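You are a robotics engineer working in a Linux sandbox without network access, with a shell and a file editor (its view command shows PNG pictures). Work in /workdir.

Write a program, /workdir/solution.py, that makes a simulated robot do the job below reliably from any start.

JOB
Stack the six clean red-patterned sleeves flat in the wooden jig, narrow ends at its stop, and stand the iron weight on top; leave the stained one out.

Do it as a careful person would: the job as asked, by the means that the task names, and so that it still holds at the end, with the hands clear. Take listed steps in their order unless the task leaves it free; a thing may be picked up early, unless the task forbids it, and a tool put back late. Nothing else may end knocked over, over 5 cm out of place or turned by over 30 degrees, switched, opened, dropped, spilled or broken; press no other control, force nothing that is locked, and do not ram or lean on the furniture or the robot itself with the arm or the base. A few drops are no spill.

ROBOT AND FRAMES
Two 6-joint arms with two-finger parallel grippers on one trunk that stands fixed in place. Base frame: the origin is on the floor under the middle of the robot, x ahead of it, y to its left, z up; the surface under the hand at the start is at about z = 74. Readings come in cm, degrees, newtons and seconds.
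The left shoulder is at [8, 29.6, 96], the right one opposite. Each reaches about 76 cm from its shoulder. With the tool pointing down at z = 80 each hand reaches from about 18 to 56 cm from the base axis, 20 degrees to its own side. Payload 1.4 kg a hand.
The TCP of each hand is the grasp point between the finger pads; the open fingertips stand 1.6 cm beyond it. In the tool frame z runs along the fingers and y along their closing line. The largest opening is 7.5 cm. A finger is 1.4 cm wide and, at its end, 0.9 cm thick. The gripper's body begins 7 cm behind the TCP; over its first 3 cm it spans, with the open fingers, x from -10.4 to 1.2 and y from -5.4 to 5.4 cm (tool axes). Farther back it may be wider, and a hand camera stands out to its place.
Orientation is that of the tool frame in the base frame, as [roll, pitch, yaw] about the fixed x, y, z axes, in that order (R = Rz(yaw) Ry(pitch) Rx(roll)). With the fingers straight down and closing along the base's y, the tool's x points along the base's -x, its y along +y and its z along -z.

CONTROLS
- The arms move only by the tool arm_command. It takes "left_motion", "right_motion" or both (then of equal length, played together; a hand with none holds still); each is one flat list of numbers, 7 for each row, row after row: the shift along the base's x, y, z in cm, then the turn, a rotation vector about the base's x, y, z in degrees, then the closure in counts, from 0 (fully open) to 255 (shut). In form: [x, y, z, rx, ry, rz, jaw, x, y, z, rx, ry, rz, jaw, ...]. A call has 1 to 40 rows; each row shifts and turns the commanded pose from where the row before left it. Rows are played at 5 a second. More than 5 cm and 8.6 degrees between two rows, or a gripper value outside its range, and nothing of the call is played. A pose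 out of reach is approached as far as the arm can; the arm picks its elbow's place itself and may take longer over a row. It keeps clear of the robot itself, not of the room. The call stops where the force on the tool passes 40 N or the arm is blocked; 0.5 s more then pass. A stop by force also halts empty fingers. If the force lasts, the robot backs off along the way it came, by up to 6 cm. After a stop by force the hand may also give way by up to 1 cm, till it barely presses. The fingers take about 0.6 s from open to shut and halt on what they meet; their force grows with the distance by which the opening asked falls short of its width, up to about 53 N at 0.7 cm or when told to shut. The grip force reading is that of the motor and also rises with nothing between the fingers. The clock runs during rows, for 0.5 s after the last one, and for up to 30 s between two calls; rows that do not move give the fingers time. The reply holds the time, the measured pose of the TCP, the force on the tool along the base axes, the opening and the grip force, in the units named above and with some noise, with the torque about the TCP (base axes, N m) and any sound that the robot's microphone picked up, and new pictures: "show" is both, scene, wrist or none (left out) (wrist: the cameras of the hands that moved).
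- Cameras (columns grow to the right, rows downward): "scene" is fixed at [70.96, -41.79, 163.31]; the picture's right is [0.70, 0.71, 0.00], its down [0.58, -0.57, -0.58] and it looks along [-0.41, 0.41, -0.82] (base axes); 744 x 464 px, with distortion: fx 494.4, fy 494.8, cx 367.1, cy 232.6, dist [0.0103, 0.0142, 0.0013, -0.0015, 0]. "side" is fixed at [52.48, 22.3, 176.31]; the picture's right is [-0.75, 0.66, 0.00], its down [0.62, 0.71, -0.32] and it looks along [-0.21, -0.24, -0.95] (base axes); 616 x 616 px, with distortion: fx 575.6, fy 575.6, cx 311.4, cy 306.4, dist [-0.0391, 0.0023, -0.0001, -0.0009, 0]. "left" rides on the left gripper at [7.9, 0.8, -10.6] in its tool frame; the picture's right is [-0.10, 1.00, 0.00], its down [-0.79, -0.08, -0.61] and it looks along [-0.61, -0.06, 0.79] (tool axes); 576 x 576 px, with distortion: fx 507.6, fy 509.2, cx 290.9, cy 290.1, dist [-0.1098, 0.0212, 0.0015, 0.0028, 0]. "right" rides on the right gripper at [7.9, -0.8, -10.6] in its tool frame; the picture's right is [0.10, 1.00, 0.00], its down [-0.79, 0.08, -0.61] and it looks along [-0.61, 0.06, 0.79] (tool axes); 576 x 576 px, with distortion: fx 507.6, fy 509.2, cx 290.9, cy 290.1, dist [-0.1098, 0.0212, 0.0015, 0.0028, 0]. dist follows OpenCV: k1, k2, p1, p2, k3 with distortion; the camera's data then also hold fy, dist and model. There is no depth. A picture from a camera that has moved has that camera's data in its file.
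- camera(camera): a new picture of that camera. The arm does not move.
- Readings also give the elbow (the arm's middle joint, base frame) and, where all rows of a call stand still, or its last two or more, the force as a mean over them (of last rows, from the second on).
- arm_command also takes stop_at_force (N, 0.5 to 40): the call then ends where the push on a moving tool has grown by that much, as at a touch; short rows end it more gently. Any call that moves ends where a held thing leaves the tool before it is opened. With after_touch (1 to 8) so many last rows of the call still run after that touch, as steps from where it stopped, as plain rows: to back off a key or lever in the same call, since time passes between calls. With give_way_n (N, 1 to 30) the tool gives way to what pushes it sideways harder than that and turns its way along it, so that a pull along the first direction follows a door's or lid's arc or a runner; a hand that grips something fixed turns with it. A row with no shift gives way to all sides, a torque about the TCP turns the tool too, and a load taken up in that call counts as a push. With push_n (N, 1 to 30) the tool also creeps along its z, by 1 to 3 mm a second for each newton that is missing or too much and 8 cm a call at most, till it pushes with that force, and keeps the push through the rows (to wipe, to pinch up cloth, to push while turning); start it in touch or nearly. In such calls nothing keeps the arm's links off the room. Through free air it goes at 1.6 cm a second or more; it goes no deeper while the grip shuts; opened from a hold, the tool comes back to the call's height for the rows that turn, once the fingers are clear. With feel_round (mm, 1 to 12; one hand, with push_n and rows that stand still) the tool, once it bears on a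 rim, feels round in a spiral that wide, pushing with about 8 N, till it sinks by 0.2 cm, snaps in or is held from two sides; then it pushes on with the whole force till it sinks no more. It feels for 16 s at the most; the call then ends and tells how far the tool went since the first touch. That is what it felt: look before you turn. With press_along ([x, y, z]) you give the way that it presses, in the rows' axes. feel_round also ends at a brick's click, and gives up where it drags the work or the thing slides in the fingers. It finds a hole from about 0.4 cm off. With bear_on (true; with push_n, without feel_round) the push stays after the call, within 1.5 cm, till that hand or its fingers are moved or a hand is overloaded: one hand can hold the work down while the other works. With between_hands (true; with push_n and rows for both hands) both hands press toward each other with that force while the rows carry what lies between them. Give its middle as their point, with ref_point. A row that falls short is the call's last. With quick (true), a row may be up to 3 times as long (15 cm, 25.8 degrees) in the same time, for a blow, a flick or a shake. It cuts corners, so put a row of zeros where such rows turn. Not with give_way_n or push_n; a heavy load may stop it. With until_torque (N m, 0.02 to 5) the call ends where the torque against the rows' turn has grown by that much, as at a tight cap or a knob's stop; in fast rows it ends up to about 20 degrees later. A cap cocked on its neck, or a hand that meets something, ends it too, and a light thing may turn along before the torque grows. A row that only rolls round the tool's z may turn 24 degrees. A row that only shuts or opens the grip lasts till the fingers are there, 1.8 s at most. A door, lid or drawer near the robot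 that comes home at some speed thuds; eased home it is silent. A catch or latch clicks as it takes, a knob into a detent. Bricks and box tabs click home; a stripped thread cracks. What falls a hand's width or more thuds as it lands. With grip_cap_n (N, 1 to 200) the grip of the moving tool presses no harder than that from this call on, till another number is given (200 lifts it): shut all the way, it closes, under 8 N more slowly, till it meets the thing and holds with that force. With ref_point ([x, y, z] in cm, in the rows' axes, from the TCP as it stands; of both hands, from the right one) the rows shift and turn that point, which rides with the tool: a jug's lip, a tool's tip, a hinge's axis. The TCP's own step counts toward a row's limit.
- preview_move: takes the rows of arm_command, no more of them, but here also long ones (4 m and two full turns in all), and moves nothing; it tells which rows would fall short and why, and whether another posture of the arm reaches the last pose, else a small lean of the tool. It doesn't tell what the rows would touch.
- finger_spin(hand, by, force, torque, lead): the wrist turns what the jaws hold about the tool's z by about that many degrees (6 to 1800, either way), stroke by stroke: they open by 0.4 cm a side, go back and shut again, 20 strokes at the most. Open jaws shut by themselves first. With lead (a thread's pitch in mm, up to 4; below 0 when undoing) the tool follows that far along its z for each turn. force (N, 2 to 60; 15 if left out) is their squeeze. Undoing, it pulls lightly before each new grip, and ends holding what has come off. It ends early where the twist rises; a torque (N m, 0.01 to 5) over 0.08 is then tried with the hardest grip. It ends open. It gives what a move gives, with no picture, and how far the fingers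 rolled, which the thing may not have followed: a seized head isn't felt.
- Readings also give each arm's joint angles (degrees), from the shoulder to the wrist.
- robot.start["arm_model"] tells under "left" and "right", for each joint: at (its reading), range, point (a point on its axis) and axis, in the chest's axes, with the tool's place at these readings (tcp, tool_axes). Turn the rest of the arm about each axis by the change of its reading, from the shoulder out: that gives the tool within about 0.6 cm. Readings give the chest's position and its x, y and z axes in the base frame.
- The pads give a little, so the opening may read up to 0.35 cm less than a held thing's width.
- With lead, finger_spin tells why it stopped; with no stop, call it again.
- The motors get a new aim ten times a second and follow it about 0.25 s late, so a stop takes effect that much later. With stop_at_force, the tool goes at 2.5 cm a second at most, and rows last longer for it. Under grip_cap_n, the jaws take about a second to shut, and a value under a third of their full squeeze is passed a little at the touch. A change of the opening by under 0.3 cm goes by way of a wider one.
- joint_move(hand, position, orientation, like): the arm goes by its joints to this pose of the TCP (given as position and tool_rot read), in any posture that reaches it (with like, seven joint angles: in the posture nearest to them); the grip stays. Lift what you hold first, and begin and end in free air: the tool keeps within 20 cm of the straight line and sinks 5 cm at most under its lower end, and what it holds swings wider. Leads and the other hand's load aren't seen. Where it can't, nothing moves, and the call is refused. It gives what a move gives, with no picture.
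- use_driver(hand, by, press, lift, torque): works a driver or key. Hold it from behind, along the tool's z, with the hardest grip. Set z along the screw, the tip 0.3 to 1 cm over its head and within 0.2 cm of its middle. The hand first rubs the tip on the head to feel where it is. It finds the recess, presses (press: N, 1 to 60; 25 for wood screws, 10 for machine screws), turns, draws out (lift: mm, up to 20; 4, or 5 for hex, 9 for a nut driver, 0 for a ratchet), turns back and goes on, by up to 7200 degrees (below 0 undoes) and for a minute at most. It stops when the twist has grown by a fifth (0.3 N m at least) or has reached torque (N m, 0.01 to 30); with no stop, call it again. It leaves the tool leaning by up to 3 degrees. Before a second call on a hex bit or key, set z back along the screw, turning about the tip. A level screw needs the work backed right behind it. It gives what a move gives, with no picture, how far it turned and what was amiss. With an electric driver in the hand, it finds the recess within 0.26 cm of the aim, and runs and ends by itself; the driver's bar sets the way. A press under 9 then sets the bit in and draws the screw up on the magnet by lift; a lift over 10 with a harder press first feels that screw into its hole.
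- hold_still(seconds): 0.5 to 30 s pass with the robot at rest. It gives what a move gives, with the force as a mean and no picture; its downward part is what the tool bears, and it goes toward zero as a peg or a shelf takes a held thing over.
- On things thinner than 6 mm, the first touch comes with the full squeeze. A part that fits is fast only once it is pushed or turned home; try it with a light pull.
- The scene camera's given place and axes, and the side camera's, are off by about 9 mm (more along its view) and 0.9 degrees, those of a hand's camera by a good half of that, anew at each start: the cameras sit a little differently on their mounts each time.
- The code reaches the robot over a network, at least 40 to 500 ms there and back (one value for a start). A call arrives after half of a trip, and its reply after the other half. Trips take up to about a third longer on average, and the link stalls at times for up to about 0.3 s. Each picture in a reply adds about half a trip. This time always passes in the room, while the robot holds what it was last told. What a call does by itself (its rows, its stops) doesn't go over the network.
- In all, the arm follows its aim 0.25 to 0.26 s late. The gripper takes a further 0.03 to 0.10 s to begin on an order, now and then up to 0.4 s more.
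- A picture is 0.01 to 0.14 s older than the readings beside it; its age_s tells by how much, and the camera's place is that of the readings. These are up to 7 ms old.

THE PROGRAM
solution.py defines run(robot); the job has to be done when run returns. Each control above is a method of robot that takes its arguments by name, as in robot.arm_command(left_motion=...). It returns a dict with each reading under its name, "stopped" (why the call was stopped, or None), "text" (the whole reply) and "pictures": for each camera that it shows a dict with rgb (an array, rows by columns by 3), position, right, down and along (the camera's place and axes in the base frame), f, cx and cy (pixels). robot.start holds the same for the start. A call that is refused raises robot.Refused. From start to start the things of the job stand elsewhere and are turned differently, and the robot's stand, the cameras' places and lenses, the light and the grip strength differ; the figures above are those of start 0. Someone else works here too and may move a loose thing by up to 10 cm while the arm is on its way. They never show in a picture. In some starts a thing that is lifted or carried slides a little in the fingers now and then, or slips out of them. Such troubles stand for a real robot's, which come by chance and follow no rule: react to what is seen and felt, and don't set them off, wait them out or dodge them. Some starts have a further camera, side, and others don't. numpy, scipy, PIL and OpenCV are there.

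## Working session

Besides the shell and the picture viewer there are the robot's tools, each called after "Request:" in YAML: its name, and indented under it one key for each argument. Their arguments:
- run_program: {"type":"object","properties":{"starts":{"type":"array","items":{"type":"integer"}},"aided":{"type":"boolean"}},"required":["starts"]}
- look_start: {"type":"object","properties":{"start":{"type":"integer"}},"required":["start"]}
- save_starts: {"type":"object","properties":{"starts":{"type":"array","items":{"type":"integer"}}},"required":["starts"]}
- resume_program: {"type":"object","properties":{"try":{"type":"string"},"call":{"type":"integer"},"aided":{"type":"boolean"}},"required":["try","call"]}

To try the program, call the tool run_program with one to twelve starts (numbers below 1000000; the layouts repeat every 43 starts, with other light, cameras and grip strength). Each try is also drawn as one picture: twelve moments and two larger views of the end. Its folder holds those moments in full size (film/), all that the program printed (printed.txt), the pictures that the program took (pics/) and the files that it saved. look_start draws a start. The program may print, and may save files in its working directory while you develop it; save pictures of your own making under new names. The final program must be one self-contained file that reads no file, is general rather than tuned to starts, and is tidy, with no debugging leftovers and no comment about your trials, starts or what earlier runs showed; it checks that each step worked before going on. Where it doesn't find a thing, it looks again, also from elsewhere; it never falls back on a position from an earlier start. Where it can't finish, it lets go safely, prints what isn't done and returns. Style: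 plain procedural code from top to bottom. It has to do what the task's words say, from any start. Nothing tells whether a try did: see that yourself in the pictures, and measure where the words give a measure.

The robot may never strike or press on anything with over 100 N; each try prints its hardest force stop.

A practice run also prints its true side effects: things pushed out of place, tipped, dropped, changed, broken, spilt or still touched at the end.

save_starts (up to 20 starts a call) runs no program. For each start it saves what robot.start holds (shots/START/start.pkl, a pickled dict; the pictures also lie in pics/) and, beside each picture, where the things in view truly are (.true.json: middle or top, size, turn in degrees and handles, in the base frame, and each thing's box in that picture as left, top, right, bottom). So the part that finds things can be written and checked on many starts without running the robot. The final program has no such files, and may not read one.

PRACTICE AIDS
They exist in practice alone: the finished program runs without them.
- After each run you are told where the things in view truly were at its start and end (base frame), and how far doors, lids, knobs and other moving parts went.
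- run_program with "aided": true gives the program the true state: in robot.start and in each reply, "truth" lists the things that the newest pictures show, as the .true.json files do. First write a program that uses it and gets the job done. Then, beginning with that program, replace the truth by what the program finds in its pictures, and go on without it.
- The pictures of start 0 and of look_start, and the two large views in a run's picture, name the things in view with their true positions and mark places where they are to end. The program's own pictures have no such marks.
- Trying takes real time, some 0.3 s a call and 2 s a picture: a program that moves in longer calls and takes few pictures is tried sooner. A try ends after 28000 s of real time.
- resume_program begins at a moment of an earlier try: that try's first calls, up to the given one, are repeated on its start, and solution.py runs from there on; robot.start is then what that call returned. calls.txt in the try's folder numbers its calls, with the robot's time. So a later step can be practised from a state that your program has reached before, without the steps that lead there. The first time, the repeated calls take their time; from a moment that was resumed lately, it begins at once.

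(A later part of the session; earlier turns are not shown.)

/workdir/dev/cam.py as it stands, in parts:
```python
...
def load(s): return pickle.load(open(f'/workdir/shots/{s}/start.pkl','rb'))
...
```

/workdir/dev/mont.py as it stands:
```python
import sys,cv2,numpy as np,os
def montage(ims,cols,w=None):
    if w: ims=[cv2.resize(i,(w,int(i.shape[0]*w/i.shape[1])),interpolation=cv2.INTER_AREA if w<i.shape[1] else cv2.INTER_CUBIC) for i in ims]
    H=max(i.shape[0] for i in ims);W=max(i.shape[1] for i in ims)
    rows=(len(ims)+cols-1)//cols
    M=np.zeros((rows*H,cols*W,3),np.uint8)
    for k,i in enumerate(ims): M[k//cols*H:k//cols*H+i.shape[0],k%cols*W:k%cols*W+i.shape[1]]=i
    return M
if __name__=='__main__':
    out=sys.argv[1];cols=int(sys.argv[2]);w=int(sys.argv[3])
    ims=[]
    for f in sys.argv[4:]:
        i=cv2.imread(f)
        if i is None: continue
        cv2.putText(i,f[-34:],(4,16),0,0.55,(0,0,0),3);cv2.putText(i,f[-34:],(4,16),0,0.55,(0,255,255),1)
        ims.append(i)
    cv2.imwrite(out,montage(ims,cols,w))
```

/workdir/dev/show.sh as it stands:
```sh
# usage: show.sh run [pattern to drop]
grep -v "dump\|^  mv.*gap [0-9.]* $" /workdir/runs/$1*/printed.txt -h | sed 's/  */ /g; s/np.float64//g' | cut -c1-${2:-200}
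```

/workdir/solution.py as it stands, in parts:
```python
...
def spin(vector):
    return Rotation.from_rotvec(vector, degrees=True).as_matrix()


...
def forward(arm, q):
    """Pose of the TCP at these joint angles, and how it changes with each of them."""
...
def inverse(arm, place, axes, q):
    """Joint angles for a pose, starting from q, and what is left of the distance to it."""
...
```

Request:
run_program:
  starts: [5,3,29,11]
  aided: true

```text
start 5: the program ran to its end; ended at 59 s after 36 calls; force stops 0; side effects: none; picture: runs/036_start5/film.png
truly, at the start (base frame, cm): red-patterned sleeve middle [43.4, 34.2, 75.0]; red-patterned sleeve middle [43.7, 26.9, 75.0]; red-patterned sleeve middle [44.0, 20.1, 75.0]; red-patterned sleeve middle [43.4, 12.9, 75.0]; red-patterned sleeve middle [44.0, -1.1, 75.0]; red-patterned sleeve middle [43.4, -8.2, 75.0]; round iron weight middle [73.0, -17.4, 76.3], turned -16.0 degrees; red locking key middle [33.5, -42.0, 75.0], turned -83.0 degrees; red locking key middle [41.5, -42.0, 75.0], turned -98.0 degrees; stained red-patterned sleeve middle [43.7, 6.1, 75.0]; steel printing frame middle [36.0, -59.5, 74.9], turned -90.0 degrees; spit picture block middle [52.8, -46.5, 75.2], turned -2.0 degrees; letter a block middle [52.8, -40.0, 75.2], turned -87.0 degrees; letter r block middle [52.8, -53.0, 75.2], turned -96.0 degrees; letter o block middle [60.5, -45.6, 75.2], turned -85.0 degrees; letter m block middle [60.5, -40.0, 75.2], turned -94.0 degrees
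truly, at the end (base frame, cm): red-patterned sleeve middle [43.4, 34.2, 75.0]; red-patterned sleeve middle [43.7, 26.9, 75.0]; red-patterned sleeve middle [44.0, 20.1, 75.0]; red-patterned sleeve middle [43.4, 12.9, 75.0]; red-patterned sleeve middle [44.0, -1.1, 75.0]; red-patterned sleeve middle [43.4, -8.2, 75.0]; round iron weight middle [45.1, -25.1, 77.5], turned 7.0 degrees; red locking key middle [33.5, -42.0, 75.0], turned -83.0 degrees; red locking key middle [41.5, -42.0, 75.0], turned -98.0 degrees; stained red-patterned sleeve middle [43.7, 6.1, 75.0]; steel printing frame middle [36.0, -59.5, 74.9], turned -90.0 degrees; spit picture block middle [52.8, -46.5, 75.2], turned -2.0 degrees; letter a block middle [52.8, -40.0, 75.2], turned -87.0 degrees; letter r block middle [52.8, -53.0, 75.2], turned -96.0 degrees; letter o block middle [60.5, -45.6, 75.2], turned -85.0 degrees; letter m block middle [60.5, -40.0, 75.2], turned -94.0 degrees
 mv r t 25.8 err [-0.41  0.26 -0.51] [0.38 0.81 0.41] F [0.1 0.5 2.3] gap 7.49 
   dump 4
   knob [2.1 2.8 0. ] 0.6 [1.57 2.79 0.96]
  mv r t 27.9 err [-0.03  0.03  0.4 ] [ 0.23 -0.25 -0.3 ] F [-14.2  -4.2   1.4] gap 7.49 
   dump 5
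   knob [-2.1  0.   0. ] 0.65 [-0.64  0.45 -0.23]
  mv r t 29.6 err [-0.1   0.    0.14] [-0.04 -0.1  -0.13] F [-15.8  -3.6   2.4] gap 7.49 
  mv r t 31.0 err [ 0.04 -0.13  0.15] [ 0.18 -0.06 -0.  ] F [-14.3  -3.4   1.9] gap 7.49 
     WEIGHT [ 73.  -17.2  76.3] jig [43.15  7.3  76.3 ] {'tilt': 0, 'foot_top_z': [74.0, 78.6]} ('tcp-knob', array([1.31, 1.08, 0.9 ]))
  mv r t 35.4 err [-1.89 -0.35 -4.54] [-1.33  6.36 -0.1 ] F [-0.1 -0.2 -8.3] gap 2.66 
  mv r t 37.2 err [0.58 0.29 2.16] [ 0.78 -1.98  0.39] F [-1.3 -0.3 -5.2] gap 2.66 
  mv r t 38.5 err [-1.45 -0.15 -3.24] [-0.65  4.05  0.14] F [15.2  3.2 -6.6] gap 2.66 
  mv r t 40.0 err [-0.08  0.04 -0.36] [-0.06  0.29  0.  ] F [-5.3 -0.8 -2.8] gap 2.66 
     WEIGHT [ 72.7 -17.2  81.8] jig [42.85  7.3  81.8 ] {'tilt': 1, 'foot_top_z': [79.4, 84.1]} ('tcp-knob', array([1.53, 1.12, 1.04]))
  mv r t 44.2 err [ 0.84 -0.22  1.29] [-0.78 -1.85 -1.1 ] F [ 6.6 -0.1 -6. ] gap 2.66 
  mv r t 45.2 err [-0.17 -0.14 -0.61] [-0.16  0.64 -0.03] F [ 0.5  2.1 -0.9] gap 2.66 
     WEIGHT [ 43.4 -25.2  81.1] jig [13.55 -0.7  81.1 ] {'tilt': 3, 'foot_top_z': [78.7, 83.6]} ('tcp-knob', array([0.15, 0.54, 0.59]))
  mv r t 46.8 err [-0.13  0.13  0.01] [ 0.1  -0.03  0.23] F [ 1.  -1.5 -1.3] gap 2.66 
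     WEIGHT [ 43.7 -25.2  78.1] jig [13.85 -0.7  78.1 ] {'tilt': 2, 'foot_top_z': [75.7, 80.5]} ('tcp-knob', array([-0.11,  0.81,  0.71]))
  mv r t 48.7 err [ 1.23 -0.06  1.58] [ 0.27 -3.97  0.23] F [-5.9  0.7  6.8] gap 2.68 
     WEIGHT [ 45.1 -25.1  77.5] jig [15.25 -0.6  77.5 ] {'tilt': 0, 'foot_top_z': [75.2, 79.8]} ('tcp-knob', array([-0.15,  0.52,  0.88]))
  mv r t 50.1 err [-0.    0.02  0.  ] [ 0. -0.  0.] F [-5.7  1.6  4.7] gap 2.68 
  mv r t 51.3 err [-0.    0.03 -0.  ] [-0.01  0.    0.1 ] F [-5.7  0.1  2.9] gap 2.68 
     WEIGHT [ 45.1 -25.1  77.5] jig [15.25 -0.6  77.5 ] {'tilt': 0, 'foot_top_z': [75.2, 79.8]} ('tcp-knob', array([-0.15,  0.57,  0.87]))
  mv r t 55.5 err [0.72 0.08 0.88] [-0.02 -1.4   0.01] F [ 0.2  2.  -4.7] gap 5.99 
  mv r t 58.5 err [ 0.61 -0.31 -0.23] [ 0.4  -1.26 -0.03] F [-4.6  2.1 -2.3] gap 5.99 
   scene weight [ 45.12 -25.22  75.  ] 0.8414276305320108 True [15.62 -0.66 75.  ]
     WEIGHT [ 45.1 -25.1  77.5] jig [15.25 -0.6  77.5 ] {'tilt': 0, 'foot_top_z': [75.2, 79.8]}

start 3: the program ran to its end; ended at 70 s after 36 calls; force stops 0; side effects: none; picture: runs/036_start3/film.png
truly, at the start (base frame, cm): red-patterned sleeve middle [33.4, 44.2, 75.0]; red-patterned sleeve middle [33.7, 36.9, 75.0]; red-patterned sleeve middle [34.0, 30.1, 75.0]; red-patterned sleeve middle [33.4, 22.9, 75.0]; red-patterned sleeve middle [34.0, 8.9, 75.0]; red-patterned sleeve middle [33.4, 1.8, 75.0]; round iron weight middle [51.8, 5.4, 76.3], turned -63.0 degrees; red locking key middle [31.5, -32.0, 75.0], turned -98.0 degrees; red locking key middle [23.5, -32.0, 75.0], turned -83.0 degrees; spit picture block middle [42.8, -36.5, 75.2], turned -2.0 degrees; letter r block middle [42.8, -43.0, 75.2], turned -96.0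 degrees; steel printing frame middle [26.0, -49.5, 74.9], turned -90.0 degrees; letter a block middle [42.8, -30.0, 75.2], turned -87.0 degrees; stained red-patterned sleeve middle [33.7, 16.1, 75.0]; letter o block middle [50.5, -35.6, 75.2], turned -85.0 degrees; letter a block middle [50.5, -41.1, 75.2], turned 88.0 degrees
truly, at the end (base frame, cm): red-patterned sleeve middle [33.4, 44.2, 75.0]; red-patterned sleeve middle [33.7, 36.9, 75.0]; red-patterned sleeve middle [34.0, 30.1, 75.0]; red-patterned sleeve middle [33.4, 22.9, 75.0]; red-patterned sleeve middle [34.0, 8.9, 75.0]; red-patterned sleeve middle [33.4, 1.8, 75.0]; round iron weight middle [33.7, -13.3, 77.5], turned -93.0 degrees; red locking key middle [31.5, -32.0, 75.0], turned -98.0 degrees; red locking key middle [23.5, -32.0, 75.0], turned -83.0 degrees; steel printing frame middle [26.0, -49.5, 74.9], turned -90.0 degrees; spit picture block middle [42.8, -36.5, 75.2], turned -2.0 degrees; letter r block middle [42.8, -43.0, 75.2], turned -96.0 degrees; letter a block middle [42.8, -30.0, 75.2], turned -87.0 degrees; stained red-patterned sleeve middle [33.7, 16.1, 75.0]; letter o block middle [50.5, -35.6, 75.2], turned -85.0 degrees; letter a block middle [50.5, -41.1, 75.2], turned 88.0 degrees
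gap 7.52 
  mv l t 27.4 err [-0.07  0.22 -0.01] [0.6  0.26 0.08] F [ 1.5 -0.2  2.3] gap 7.52 
   dump 4
   knob [ 0.  -1.4  0. ] 0.86 [ 1.   -2.46 -1.18]
  mv l t 30.2 err [0.29 0.14 0.23] [ 0.   -0.93  0.45] F [-8.9  5.5  0.5] gap 7.52 
   dump 5
   knob [ 0.7 -0.7  0. ] 0.86 [-0.1  -0.07  0.69]
  mv l t 32.1 err [0.06 0.17 0.19] [ 0.18 -0.01  0.24] F [-9.6  5.8  0.3] gap 7.52 
  mv l t 33.9 err [0.02 0.03 0.13] [-0.07  0.13  0.14] F [-10.9   5.7   1.7] gap 7.52 
     WEIGHT [51.8  5.4 76.3] jig [31.95 19.9  76.3 ] {'tilt': 0, 'foot_top_z': [74.0, 78.6]} ('tcp-knob', array([ 0.57, -1.98, -0.31]))
  mv l t 39.4 err [-0.71  0.61 -2.08] [1.46 2.5  0.03] F [-1.9  2.1 -8.5] gap 2.71 
  mv l t 40.9 err [-0.25  0.19 -0.18] [ 0.11  0.39 -0.03] F [ 0.5  0.9 -6.6] gap 2.71 
     WEIGHT [51.3  5.5 82.1] jig [31.45 20.   82.1 ] {'tilt': 1, 'foot_top_z': [79.7, 84.4]} ('tcp-knob', array([ 0.83, -1.89, -0.28]))
  mv l t 45.4 err [-0.72 -0.27 -0.  ] [-0.14  0.68 -0.57] F [-7.2 11.2 -4.9] gap 2.71 
     WEIGHT [ 32.7 -13.6  82.1] jig [12.85  0.9  82.1 ] {'tilt': 1, 'foot_top_z': [79.7, 84.5]} ('tcp-knob', array([ 0.1, -1. ,  0.2]))
  mv l t 48.0 err [-0.34  1.09 -0.8 ] [1.96 1.05 0.2 ] F [ 0.7 -1.5 -1.4] gap 2.71 
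  mv l t 49.5 err [ 0.42 -0.7   0.57] [-1.13 -0.59  0.13] F [-5.5  9.6 -4.8] gap 2.71 
  mv l t 50.9 err [-0.37  0.77 -0.92] [1.   0.69 0.04] F [  6.8 -10.1  -5.8] gap 2.71 
  mv l t 52.4 err [ 0.27 -0.15  0.15] [-0.26 -0.3   0.1 ] F [-5.7  7.6 -4.7] gap 2.71 
     WEIGHT [ 33.9 -13.4  78.8] jig [14.05  1.1  78.8 ] {'tilt': 1, 'foot_top_z': [76.4, 81.2]} ('tcp-knob', array([-0.11, -1.08,  0.15]))
  mv l t 55.2 err [-0.   -0.05  0.93] [ 0.11  0.05 -0.03] F [ 3.8 -3.7  4.1] gap 2.71 
     WEIGHT [ 33.8 -13.3  77.6] jig [13.95  1.2  77.6 ] {'tilt': 1, 'foot_top_z': [75.2, 80.0]} ('tcp-knob', array([-0.28, -1.08,  0.13]))
  mv l t 57.4 err [ 0.06  0.04 -0.01] [ 0.   -0.01  0.  ] F [ 2.1 -1.7  1.8] gap 2.71 
  mv l t 59.0 err [-0.03 -0.01  0.01] [-0.  0. -0.] F [ 1.3 -1.1  0.8] gap 2.71 
     WEIGHT [ 33.8 -13.3  77.6] jig [13.95  1.2  77.6 ] {'tilt': 1, 'foot_top_z': [75.2, 79.9]} ('tcp-knob', array([-0.25, -1.05,  0.13]))
  mv l t 64.3 err [ 0.36 -0.09 -0.08] [-0.42 -0.28  0.  ] F [-1.5  1.7 -3.7] gap 5.98 
  mv l t 68.5 err [-0.1  -0.09 -0.4 ] [0.07 0.6  0.69] F [-6.3  0.2 -1.9] gap 5.98 
   scene weight [ 32.82 -13.63  75.  ] 0.8169745556723107 True [13.5  0.7 75. ]
     WEIGHT [ 33.7 -13.3  77.5] jig [13.85  1.2  77.5 ] {'tilt': 0, 'foot_top_z': [75.2, 79.8]}

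start 29: the program crashed; ended at 174 s after 100 calls; force stops 0; side effects: none; picture: runs/036_start29/film.png
truly, at the start (base frame, cm): red-patterned sleeve middle [33.4, 34.2, 75.0]; red-patterned sleeve middle [33.7, 26.9, 75.0]; red-patterned sleeve middle [34.0, 20.1, 75.0]; red-patterned sleeve middle [33.4, 12.9, 75.0]; red-patterned sleeve middle [34.0, -1.1, 75.0]; red-patterned sleeve middle [33.4, -8.2, 75.0]; round iron weight middle [54.8, -29.7, 76.3], turned 49.0 degrees; red locking key middle [23.5, -42.0, 75.0], turned -83.0 degrees; red locking key middle [31.5, -42.0, 75.0], turned -98.0 degrees; steel printing frame middle [26.0, -59.5, 74.9], turned -90.0 degrees; stained red-patterned sleeve middle [33.7, 6.1, 75.0]; spit picture block middle [42.8, -46.5, 75.2], turned -2.0 degrees; letter r block middle [42.8, -53.0, 75.2], turned -96.0 degrees; letter a block middle [42.8, -40.0, 75.2], turned -87.0 degrees; letter o block middle [50.5, -45.6, 75.2], turned -85.0 degrees; letter a block middle [50.5, -51.1, 75.2], turned 88.0 degrees
truly, at the end (base frame, cm): red-patterned sleeve middle [33.4, 34.2, 75.0]; red-patterned sleeve middle [33.7, 26.9, 75.0]; red-patterned sleeve middle [34.0, 20.1, 75.0]; red-patterned sleeve middle [33.4, 12.9, 75.0]; red-patterned sleeve middle [34.0, -1.1, 75.0]; red-patterned sleeve middle [33.4, -8.2, 75.0]; round iron weight middle [54.7, -29.3, 76.3], turned 51.0 degrees; letter m block middle [50.5, -40.0, 75.2], turned -94.0 degrees; letter a block middle [42.8, -40.0, 75.2], turned -87.0 degrees; letter o block middle [50.5, -45.6, 75.2], turned -85.0 degrees; spit picture block middle [42.8, -46.5, 75.2], turned -2.0 degrees; letter a block middle [50.5, -51.1, 75.2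], turned 88.0 degrees; letter r block middle [42.8, -53.0, 75.2], turned -96.0 degrees; red locking key middle [31.5, -42.0, 75.0], turned -98.0 degrees; letter s block middle [50.5, -56.7, 75.2], turned -93.0 degrees; stained red-patterned sleeve middle [33.7, 6.1, 75.0]
 gap 7.49 
     WEIGHT [ 54.7 -29.4  76.3] jig [34.85 -4.9  76.3 ] {'tilt': 0, 'foot_top_z': [74.0, 78.6]} ('tcp-knob', array([ 1.76,  0.98, -1.15]))
  mv r t 142.2 err [-0.01 -0.01  0.03] [ 0.  -0.1 -0. ] F [ 5.7 -0.1  0.6] gap 5.84 
  mv r t 143.7 err [ 0.03 -0.02 -0.01] [-0. -0. -0.] F [-7.1 -0.9 -0.2] gap 5.84 
     WEIGHT [ 54.7 -29.4  76.3] jig [34.85 -4.9  76.3 ] {'tilt': 0, 'foot_top_z': [74.0, 78.6]} ('tcp-knob', array([ 1.78,  0.95, -1.13]))
  mv r t 148.3 err [-0.13 -0.05 -0.12] [-0.01  0.4  -0.1 ] F [-1.9 -0.2 -3.4] gap 5.95 
  mv r t 152.0 err [0.07 0.12 0.31] [-0.83 -1.61 -1.15] F [-0.1 -0.3 -1.6] gap 5.95 
   scene weight [ 55.12 -29.1   74.  ] 0.7402751033172947 False [35.8 -5.1 74. ]
     WEIGHT [ 54.7 -29.4  76.3] jig [34.85 -4.9  76.3 ] {'tilt': 0, 'foot_top_z': [74.0, 78.6]} 
   plan right 10 [ 55.12 -29.1   77.7 ] [ 1.01 12.24]
  mv r t 156.3 err [-0.    0.38 -0.2 ] [0.15 0.03 0.55] F [-9.9 -0.6 -2.5] gap 7.44 
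  mv r t 157.9 err [-0.22  0.12 -0.05] [ 0.06  0.33 -0.26] F [-1.2  0.4  2.5] gap 7.44 
   dump 14
   knob [0.7 0.  0. ] 0.91 [ 1.62  0.39 -1.65]
  mv r t 160.2 err [-0.35  0.04 -0.36] [0.14 0.83 0.15] F [-11.1  -0.7   0.2] gap 7.44 
   dump 15
   knob [0. 0. 0.] 0.78 [-0.2   0.3   0.61]
  mv r t 162.0 err [0.28 0.08 0.24] [ 0.01 -0.67  0.32] F [-3.4 -0.5  1. ] gap 7.44 
  mv r t 163.6 err [-0.06 -0.12 -0.05] [-0.01  0.13 -0.18] F [-9.2  0.8  1.5] gap 7.44 
     WEIGHT [ 54.7 -29.3  76.3] jig [34.85 -4.8  76.3 ] {'tilt': 0, 'foot_top_z': [74.0, 78.6]} ('tcp-knob', array([ 1.82,  0.75, -1.1 ]))
  mv r t 167.4 err [-0.03  0.07  0.03] [ 0.  -0.1  0.1] F [5.  0.9 1.8] gap 5.83 
  mv r t 168.8 err [-0.    0.    0.01] [ 0. -0. -0.] F [ 9.5 -0.3  1.1] gap 5.83 
     WEIGHT [ 54.7 -29.3  76.3] jig [34.85 -4.8  76.3 ] {'tilt': 0, 'foot_top_z': [74.0, 78.6]} ('tcp-knob', array([ 1.79,  0.82, -1.06]))
  mv r t 174.3 err [0.23 0.04 0.25] [ 0.02 -0.7   0.1 ] F [-1.8  0.4 -3.9] gap 6.0 
Traceback (most recent call last):
  File "solution.py", line 935, in run
    place_weight((right, left), job)
    ~~~~~~~~~~~~^^^^^^^^^^^^^^^^^^^^
  File "solution.py", line 925, in place_weight
    raise Unfinished("the weight does not stand on the middle of the stack")
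<run_path>.Unfinished: the weight does not stand on the middle of the stack

start 11: the program crashed; ended at 129 s after 66 calls; force stops 0; side effects: none; picture: runs/036_start11/film.png
truly, at the start (base frame, cm): red-patterned sleeve middle [43.4, 39.2, 75.0]; red-patterned sleeve middle [43.7, 31.9, 75.0]; red-patterned sleeve middle [44.0, 25.1, 75.0]; red-patterned sleeve middle [43.4, 17.9, 75.0]; red-patterned sleeve middle [44.0, 4.0, 75.0]; red-patterned sleeve middle [43.4, -3.1, 75.0]; round iron weight middle [70.1, -8.1, 76.3], turned -48.0 degrees; red locking key middle [33.5, -37.0, 75.0], turned -83.0 degrees; red locking key middle [41.5, -37.0, 75.0], turned -98.0 degrees; steel printing frame middle [36.0, -54.5, 74.9], turned -90.0 degrees; stained red-patterned sleeve middle [43.7, 11.2, 75.0]; spit picture block middle [52.8, -41.5, 75.2], turned -2.0 degrees; letter r block middle [52.8, -48.0, 75.2], turned -96.0 degrees; letter a block middle [52.8, -35.0, 75.2], turned -87.0 degrees; letter o block middle [60.5, -40.5, 75.2], turned -85.0 degrees; letter a block middle [60.5, -46.1, 75.2], turned 88.0 degrees
truly, at the end (base frame, cm): red-patterned sleeve middle [43.4, 39.2, 75.0]; red-patterned sleeve middle [43.7, 31.9, 75.0]; red-patterned sleeve middle [44.0, 25.1, 75.0]; red-patterned sleeve middle [43.4, 17.9, 75.0]; red-patterned sleeve middle [44.0, 4.0, 75.0]; red-patterned sleeve middle [43.4, -3.1, 75.0]; round iron weight middle [70.1, -8.1, 76.3], turned -48.0 degrees; letter m block middle [60.5, -35.0, 75.2], turned -94.0 degrees; stained red-patterned sleeve middle [43.7, 11.2, 75.0]; letter a block middle [52.8, -35.0, 75.2], turned -87.0 degrees; letter o block middle [60.5, -40.5, 75.2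], turned -85.0 degrees; spit picture block middle [52.8, -41.5, 75.2], turned -2.0 degrees; red locking key middle [41.5, -37.0, 75.0], turned -98.0 degrees; letter r block middle [52.8, -48.0, 75.2], turned -96.0 degrees; red locking key middle [33.5, -37.0, 75.0], turned -83.0 degrees; printing forme leaflet middle [80.4, -54.5, 87.3], turned -90.0 degrees
]))
  mv r t 91.2 err [-0.01 -0.04 -0.01] [ 0.1  -0.07 -0.12] F [8.2 3.7 0.4] gap 5.97 
  mv r t 95.1 err [-0.3  -0.12  0.22] [ 0.02 -0.24 -0.27] F [-1.1  1.1 -3.2] gap 5.97 
   scene weight [69.86 -9.29 74.  ] 0.8002724683030127 False [40.56 10.25 74.  ]
     WEIGHT [70.1 -8.1 76.3] jig [40.25 11.4  76.3 ] {'tilt': 0, 'foot_top_z': [74.0, 78.6]} 
   plan right 51 [69.86 -9.29 77.7 ] [29.98 39.96]
  mv r t 102.2 err [-0.28 -0.17 -0.33] [-0.12  0.45  0.17] F [-9.9 -2.2 -0.3] gap 7.46 
  mv r t 103.6 err [-0.05 -0.07 -0.31] [ 0.14  0.03 -0.22] F [1.3 0.1 2.8] gap 7.46 
   dump 8
   knob [0.  2.1 0. ] 0.69 [ 1.84  3.01 -0.54]
  mv r t 105.2 err [0.02 0.02 0.04] [0. 0. 0.] F [-0.5 -0.7  1.2] gap 7.46 
  mv r t 106.5 err [ 0.01 -0.03  0.01] [-0.05 -0.03 -0.08] F [3.9 0.  1. ] gap 7.46 
     WEIGHT [70.1 -8.1 76.3] jig [40.25 11.4  76.3 ] {'tilt': 0, 'foot_top_z': [74.0, 78.6]} ('tcp-knob', array([-6.32, -4.77,  5.4 ]))
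  mv r t 110.7 err [0.02 0.13 0.37] [ 0.14 -0.39 -0.08] F [ 8.2  2.8 -0.5] gap 6.0 
  mv r t 114.7 err [-0.2  0.   0.2] [ 0.42 -0.04  0.02] F [-0.5  1.  -3.5] gap 6.0 
   scene weight [69.86 -9.29 74.  ] 0.7996150713532988 False [40.56 10.25 74.  ]
     WEIGHT [70.1 -8.1 76.3] jig [40.25 11.4  76.3 ] {'tilt': 0, 'foot_top_z': [74.0, 78.6]} 
   plan right 51 [69.86 -9.29 77.7 ] [29.98 39.96]
  mv r t 120.9 err [-0.53  0.09 -0.34] [-0.26  0.95  0.32] F [-9.3 -2.5  0.1] gap 7.49 
  mv r t 122.3 err [-0.08 -0.11 -0.15] [ 0.21  0.42 -0.32] F [1.8 0.7 1.6] gap 7.49 
   dump 9
   knob [0.  1.4 0. ] 0.72 [ 1.78  2.51 -0.45]
  mv r t 123.9 err [0.05 0.02 0.05] [ 0.04 -0.21  0.02] F [-0.6  0.1  0.1] gap 7.49 
  mv r t 125.1 err [0.   0.02 0.01] [0. 0. 0.] F [3.3 0.7 1.5] gap 7.49 
     WEIGHT [70.1 -8.1 76.3] jig [40.25 11.4  76.3 ] {'tilt': 0, 'foot_top_z': [74.0, 78.6]} ('tcp-knob', array([-6.33, -4.76,  5.58]))
  mv r t 129.4 err [-0.11  0.13  0.11] [-0.22 -0.04  0.26] F [ 8.3  2.5 -0.6] gap 5.98 
Traceback (most recent call last):
  File "solution.py", line 935, in run
    place_weight((right, left), job)
    ~~~~~~~~~~~~^^^^^^^^^^^^^^^^^^^^
  File "solution.py", line 925, in place_weight
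    raise Unfinished("the weight does not stand on the middle of the stack")
<run_path>.Unfinished: the weight does not stand on the middle of the stack
```

```bash
cd /workdir; for s in 5 3 29 11; do echo "== $s"; grep -v "dump" runs/036_start$s/printed.txt | sed 's/  */ /g; s/np.float64//g' | grep -v "^ mv" | cut -c1-150 | head -14; done; grep " mv" runs/036_start29/printed.txt | sed 's/  */ /g' | sed -n 5,14p; python3 dev/mont.py dev/a.png 2 800 runs/036_start29/v03_weight.jpg runs/036_start29/v04_weight.jpg runs/036_start5/v03_weight.jpg runs/036_start5/v04_weight.jpg runs/036_start11/v03_weight.jpg runs/036_start3/v04_weight.jpg
```

```text
== 5
 cam [ 2.5 -1. -0. ] [-0.27 0.4 -0.59 -0.66 -2.24 0.28] 171 0.93
 cam [ 0. 0. -0.] [ 0.18 0.39 -0.22 -0.42 0.03 -0.24] 111 0.88
 cam [ 0.5 1.5 -0. ] [ 0.11 -1.09 -0.68 0.96 -0.45 -0.92] 96 1.0
 sleeve 0 [-0.22 16.6 -0.71] [ 0.29 -0.01 -0.1 -0.2 0.76 -0.71] 124 [1.01 1. ] blot 0.0
 scene weight [ 73.27 -19.1 74. ] 0.7214173064778922 False [43.6 6.19 74. ]
 TRUE [-0.1 16.5 -0.6] z0.1 [ 0.5 23.5 -0.2] z0.1 s[ 0.2 30.5 0.6] z0.1 [-0.1 37.5 -0.4] z0.1 [ 0.5 44.5 0.2] z0.1 [ 0.2 51.5 -0.6] z0.1 [-0.1 58.5 0.
 WEIGHT [ 73. -17.4 76.3] jig [43.15 7.1 76.3 ] {'tilt': 0, 'foot_top_z': [74.0, 78.6]} 
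 plan right 54 [ 73.27 -19.1 77.7 ] [ 9.2 32.26]
 knob [2.1 2.8 0. ] 0.6 [1.57 2.79 0.96]
 knob [-2.1 0. 0. ] 0.65 [-0.64 0.45 -0.23]
 WEIGHT [ 73. -17.2 76.3] jig [43.15 7.3 76.3 ] {'tilt': 0, 'foot_top_z': [74.0, 78.6]} ('tcp-knob', array([1.31, 1.08, 0.9 ]))
 WEIGHT [ 72.7 -17.2 81.8] jig [42.85 7.3 81.8 ] {'tilt': 1, 'foot_top_z': [79.4, 84.1]} ('tcp-knob', array([1.53, 1.12, 1.04]))
 WEIGHT [ 43.4 -25.2 81.1] jig [13.55 -0.7 81.1 ] {'tilt': 3, 'foot_top_z': [78.7, 83.6]} ('tcp-knob', array([0.15, 0.54, 0.59]))
 WEIGHT [ 43.7 -25.2 78.1] jig [13.85 -0.7 78.1 ] {'tilt': 2, 'foot_top_z': [75.7, 80.5]} ('tcp-knob', array([-0.11, 0.81, 0.71]))
== 3
 cam [ 1. 0. -4.] [ 0.68 0.08 -0.2 -0.18 0.24 0.89] 162 0.89
 cam [ 0. 0. -0.] [ 1. 0.37 -0.75 0.47 0.77 0.8 ] 109 0.93
 cam [ 0. -2. -0.] [-0.64 0.88 -0.75 -3.99 -1.46 -0.89] 152 0.99
 sleeve 0 [-0.24 16.64 -1.01] [-0.01 -0. -0.01 -0.02 -0.02 0.04] 173 [1. 1.] blot 0.0
 scene weight [51.42 6.12 74. ] 0.8138394452866253 False [32.1 20.45 74. ]
 TRUE [-0.1 16.5 -0.6] z0.1 [ 0.5 23.5 -0.2] z0.1 s[ 0.2 30.5 0.6] z0.1 [-0.1 37.5 -0.4] z0.1 [ 0.5 44.5 0.2] z0.1 [ 0.2 51.5 -0.6] z0.1 [-0.1 58.5 0.
 WEIGHT [51.8 5.4 76.3] jig [31.95 19.9 76.3 ] {'tilt': 0, 'foot_top_z': [74.0, 78.6]} 
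 plan left 20 [51.42 6.12 77.7 ] [-27.73 -58.16]
 knob [ 0. -1.4 0. ] 0.86 [ 1. -2.46 -1.18]
 knob [ 0.7 -0.7 0. ] 0.86 [-0.1 -0.07 0.69]
 WEIGHT [51.8 5.4 76.3] jig [31.95 19.9 76.3 ] {'tilt': 0, 'foot_top_z': [74.0, 78.6]} ('tcp-knob', array([ 0.57, -1.98, -0.31]))
 WEIGHT [51.3 5.5 82.1] jig [31.45 20. 82.1 ] {'tilt': 1, 'foot_top_z': [79.7, 84.4]} ('tcp-knob', array([ 0.83, -1.89, -0.28]))
 WEIGHT [ 32.7 -13.6 82.1] jig [12.85 0.9 82.1 ] {'tilt': 1, 'foot_top_z': [79.7, 84.5]} ('tcp-knob', array([ 0.1, -1. , 0.2]))
 WEIGHT [ 33.9 -13.4 78.8] jig [14.05 1.1 78.8 ] {'tilt': 1, 'foot_top_z': [76.4, 81.2]} ('tcp-knob', array([-0.11, -1.08, 0.15]))
== 29
 cam [-0.5 -3. -0. ] [-0.82 0.5 -0.49 -0.47 -2.18 -0.4 ] 213 0.97
 cam [ 0. 0. -0.] [ 0.23 0.47 -0.25 -0.28 0.51 0.7 ] 115 0.89
 cam [-0.5 2. -0. ] [ 0.72 -1.06 -0.99 0.14 0.38 -1.22] 84 0.99
 sleeve 0 [-0.18 16.67 -0.94] [-0.01 0.01 0.01 -0.01 0.02 0. ] 102 [1.02 1.01] blot 0.0
 scene weight [ 55.12 -29.1 74. ] 0.7159272807200425 False [35.8 -5.1 74. ]
 TRUE [-0.1 16.5 -0.6] z0.1 [ 0.5 23.5 -0.2] z0.1 s[ 0.2 30.5 0.6] z0.1 [-0.1 37.5 -0.4] z0.1 [ 0.5 44.5 0.2] z0.1 [ 0.2 51.5 -0.6] z0.1 [-0.1 58.5 0.
 WEIGHT [ 54.8 -29.7 76.3] jig [34.95 -5.2 76.3 ] {'tilt': 0, 'foot_top_z': [74.0, 78.6]} 
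 plan right 10 [ 55.12 -29.1 77.7 ] [ 1.01 12.24]
 knob [0.7 0. 0. ] 0.96 [ 1.66 0.07 -1.64]
 knob [0. 0. 0.] 0.77 [-0.02 0.42 0.5 ]
 WEIGHT [ 54.8 -29.6 76.3] jig [34.95 -5.1 76.3 ] {'tilt': 0, 'foot_top_z': [74.0, 78.6]} ('tcp-knob', array([ 1.94, 0.9 , -1.21]))
 WEIGHT [ 54.8 -29.6 76.3] jig [34.95 -5.1 76.3 ] {'tilt': 0, 'foot_top_z': [74.0, 78.6]} ('tcp-knob', array([ 1.96, 0.93, -1.19]))
 scene weight [ 55.12 -29.1 74. ] 0.7291525064720554 False [35.8 -5.1 74. ]
 WEIGHT [ 54.8 -29.6 76.3] jig [34.95 -5.1 76.3 ] {'tilt': 0, 'foot_top_z': [74.0, 78.6]} 
== 11
 cam [ 0.5 0.5 -4. ] [-0.46 -1.81 0.06 2.27 -0.77 3.08] 183 0.95
 cam [ 0. 0. -0.] [ 0.23 0.37 0.07 -0.48 0.33 0.37] 106 0.89
 cam [-0.5 3. -0. ] [ 0.94 -1.82 -0.55 2.83 2.16 -1.67] 97 0.98
 sleeve 0 [-0.21 16.63 -0.8 ] [ 0.03 0.02 -0.05 -0.14 0.06 -0.03] 122 [1.02 1. ] blot 0.0
 scene weight [69.86 -9.29 74. ] 0.7967956835618191 False [40.56 10.25 74. ]
 TRUE [-0.1 16.5 -0.6] z0.1 [ 0.5 23.5 -0.2] z0.1 s[ 0.2 30.5 0.6] z0.1 [-0.1 37.5 -0.4] z0.1 [ 0.5 44.5 0.2] z0.1 [ 0.2 51.5 -0.4] z0.1 [-0.1 58.5 0.
 WEIGHT [70.1 -8.1 76.3] jig [40.25 11.4 76.3 ] {'tilt': 0, 'foot_top_z': [74.0, 78.6]} 
 plan right 51 [69.86 -9.29 77.7 ] [29.98 39.96]
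 knob [0. 2.1 0. ] 0.72 [ 1.65 2.91 -0.55]
 WEIGHT [70.1 -8.1 76.3] jig [40.25 11.4 76.3 ] {'tilt': 0, 'foot_top_z': [74.0, 78.6]} ('tcp-knob', array([-6.38, -4.76, 6.09]))
 scene weight [69.86 -9.29 74. ] 0.7804063005663511 False [40.56 10.25 74. ]
 WEIGHT [70.1 -8.1 76.3] jig [40.25 11.4 76.3 ] {'tilt': 0, 'foot_top_z': [74.0, 78.6]} 
 plan right 51 [69.86 -9.29 77.7 ] [29.98 39.96]
 knob [0. 1.4 0. ] 0.68 [ 1.92 3.01 -0.57]
 mv r t 15.4 err [0.15 0.49 0. ] [ 0.85 -1.29 -0.35] F [-0.6 0.1 -2.5] gap 7.47 
 mv l t 18.3 err [ 0.13 0.26 -0.3 ] [-0.17 -1.17 -1.03] F [-0.4 0.5 -3.6] gap 7.49 
 mv r t 22.7 err [-0.13 0.09 -0.31] [ 0.04 -0.17 0.54] F [-9.6 -0.6 -2.6] gap 7.47 
 mv r t 24.3 err [-0.05 -0.21 -0.3 ] [-0.44 0.01 -0.25] F [0.5 0.2 2.4] gap 7.47 
 mv r t 26.9 err [-0.24 0.29 -0.18] [0.53 0.55 0.32] F [-12.1 -1.1 -0.5] gap 7.47 
 mv r t 28.8 err [-0.16 0.06 -0.03] [-0.01 0.13 -0.18] F [-10.6 -0.8 1.7] gap 7.47 
 mv r t 30.2 err [0.19 0.02 0.31] [ 0.11 -0.57 -0.26] F [-9.8 -0.4 1.2] gap 7.47 
 mv r t 31.4 err [ 0.04 0.02 -0.02] [-0.02 -0.17 0.12] F [-12.8 0.2 0.6] gap 7.47 
 mv r t 35.2 err [0.01 0.03 0.01] [-0. -0. 0.1] F [-6.1 -0.3 -0.4] gap 5.81 
 mv r t 36.6 err [0.01 0. 0.01] [-0. 0. -0.] F [-10. 0.2 -0.6] gap 5.81 
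```

View /workdir/dev/a.png

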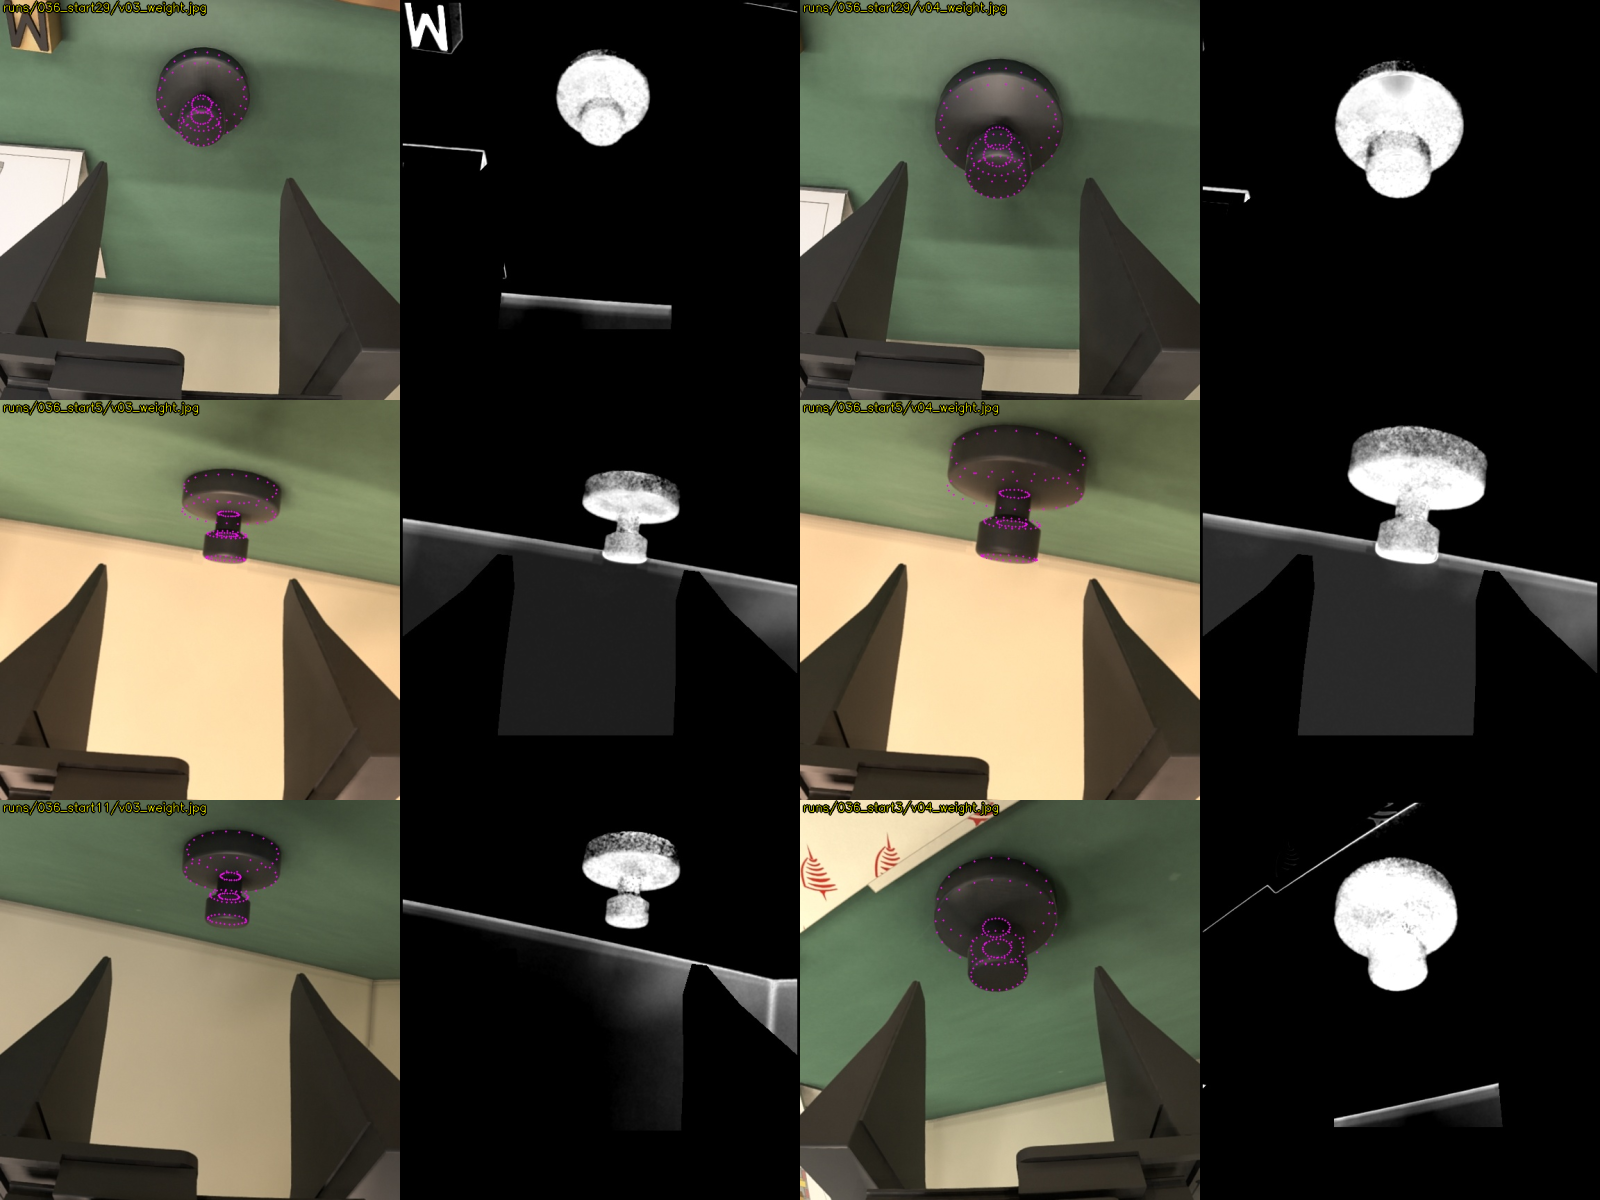

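```bash
cd /workdir && cat > dev/stiff.py <<'EOF'
import sys,glob,pickle,numpy as np
sys.path.insert(0,'/workdir')
import solution as S
A,B,info=[],[],[]
for f in sorted(glob.glob('/workdir/runs/03[2-6]*/d*.pkl')):
    arm,job=pickle.load(open(f,'rb'))
    lag=S.inverse(arm,*arm['aim'],arm['motors'])[0]-arm['motors']
    J=S.forward(arm,arm['motors'])[2].copy()
    J[:3]=np.degrees(J[:3])/100   # m per rad
    M=np.linalg.inv(J.T)[:3]*np.radians(lag)
    A.append(M);B.append(arm['force']);info.append((f[14:],arm['name'],lag))
A=np.array(A);B=np.array(B)
from scipy.optimize import least_squares
r=least_squares(lambda k:(A@k+B).ravel(),np.ones(6)*20,loss='soft_l1')
print(len(A),r.x,np.median(np.abs(r.fun)),np.std(B))
cov=np.linalg.inv(r.jac.T@r.jac);print(np.sqrt(np.diag(cov)))
for run in sorted({i[0].split('/')[0] for i in info}):
    m=np.array([i[0].startswith(run) for i in info])
    if m.sum()>8:
        rr=least_squares(lambda k:(A[m]@k+B[m]).ravel(),r.x,loss='soft_l1');print(run,m.sum(),rr.x,np.median(np.abs(rr.fun)))
print(np.std([i[2] for i in info],0))
EOF
python3 dev/stiff.py
```

```text
116 [49.3  38.47 25.66  4.12 -2.65  0.42] 0.7621873452860877 3.666734406465396
[10.36  1.74  1.45  1.59 10.19  4.36]
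032_start2 16 [ 55.49  36.14  41.48   2.45 -18.63   0.13] 0.6809288228777419
033_start13 38 [45.96 44.68 22.77 -1.62 20.3   2.2 ] 0.723460965534195
034_start2 11 [49.5  33.15 46.02 -2.57 -9.87  0.67] 0.5630982389198789
035_start12 17 [51.33 39.42 37.32  3.23 14.37 -0.12] 0.45604604403982996
036_start11 9 [ 46.24  24.73  22.94  18.72 -23.01 -18.38] 0.9744179646771269
036_start29 15 [  53.9    31.14   19.18    9.12 -104.94   20.41] 0.8514751908408478
[0.37 1.14 0.94 0.91 0.81 0.62]
```

```bash
cd /workdir && cat > dev/sag.py <<'EOF'
import sys,glob,pickle,numpy as np
sys.path.insert(0,'/workdir')
import solution as S
for f,errs in (('036_start5/d05',[[-1.89,-0.35,-4.54,-1.33,6.36,-0.1],[0.58,0.29,2.16,0.78,-1.98,0.39],[-1.45,-0.15,-3.24,-0.65,4.05,0.14]]),('036_start3/d05',[[-0.71,0.61,-2.08,1.46,2.5,0.03]]),('033_start13/d35',[[-1.54,0.71,-3.57,1.77,4.75,0.08]]),('033_start13/d37',[[-1.24,0.3,-2.9,1.68,3.63,-0.26]])):
    arm,job=pickle.load(open('/workdir/runs/%s.pkl'%f,'rb'))
    place=job['knob']+[0,0,6]
    q=S.inverse(arm,place,arm['axes'],arm['motors'])[0]
    J=S.forward(arm,q)[2]
    print(f,'lever cm',np.degrees(J[2]),'\n lead',arm['lead'])
    for e in errs:
        e=np.array(e);q2=S.inverse(arm,place+e[:3],S.spin(e[3:])@arm['axes'],q)[0]
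        print('  dq',q2-q,' per lever',(q-q2)/np.degrees(J[2])*100)
EOF
python3 dev/sag.py
```

```text
036_start5/d05 lever cm [  0.   -68.17 -41.97 -16.93   0.28   0.01] 
 lead [[-0.39 -1.44 -1.26 -0.8  -0.93 -0.62]
 [ 0.44  1.5   0.4   0.87  0.69  0.53]]
  dq [0.06 0.6  5.   0.91 0.13 0.09]  per lever [   -inf    0.87   11.93    5.37  -48.25 -652.56]
  dq [ 0.01  1.38 -6.25  2.75 -0.52  0.08]  per lever [   -inf    2.03  -14.9    16.23  187.17 -611.04]
  dq [ 0.08 -4.09 13.03 -4.83 -0.16  0.1 ]  per lever [   -inf   -6.     31.05  -28.51   58.34 -784.75]
036_start3/d05 lever cm [ -0.   -51.37 -29.33  -4.43   0.2   -0.03] 
 lead [[-0.31 -1.48 -1.63 -0.6  -0.49 -0.48]
 [ 0.27  1.3   1.25  0.97  0.64  0.46]]
  dq [-0.19  2.03  0.5   0.36 -0.02 -0.16]  per lever [   -inf    3.96    1.7     8.12   12.03 -476.75]
033_start13/d35 lever cm [ -0.   -60.99 -37.69 -12.89   0.01  -0.01] 
 lead [[-0.56 -1.18 -2.04 -1.12 -0.5  -0.87]
 [ 0.21  1.59  0.31 -0.32  0.33  0.46]]
  dq [-0.13  2.49  0.96  1.61  0.02 -0.08]  per lever [    -inf     4.09     2.56    12.5   -254.39 -1239.43]
033_start13/d37 lever cm [ -0.   -57.17 -34.09  -9.04   0.25  -0.05] 
 lead [[-0.56 -1.48 -0.05 -1.81 -0.5  -0.58]
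 [ 0.21  0.02  1.84  0.39  0.33  0.59]]
  dq [ 0.25  2.6   0.31  1.09 -0.25  0.13]  per lever [   inf   4.54   0.9   12.04  96.69 278.11]/workdir/dev/sag.py:12: RuntimeWarning: divide by zero encountered in divide
  print('  dq',q2-q,' per lever',(q-q2)/np.degrees(J[2])*100)
```

```bash
cd /workdir && python3 - <<'EOF'
import cv2,glob,numpy as np
ims=[]
for s in (29,2,28,25,27,9):
    im=cv2.imread(glob.glob('shots/%d/pics/*scene.png'%s)[0]);cv2.putText(im,str(s),(10,30),0,1,(0,255,255),2);ims.append(im)
cv2.imwrite('dev/a.png',np.vstack([np.hstack(ims[i:i+2]) for i in (0,2,4)]))
EOF
```

```text
(no output)
```

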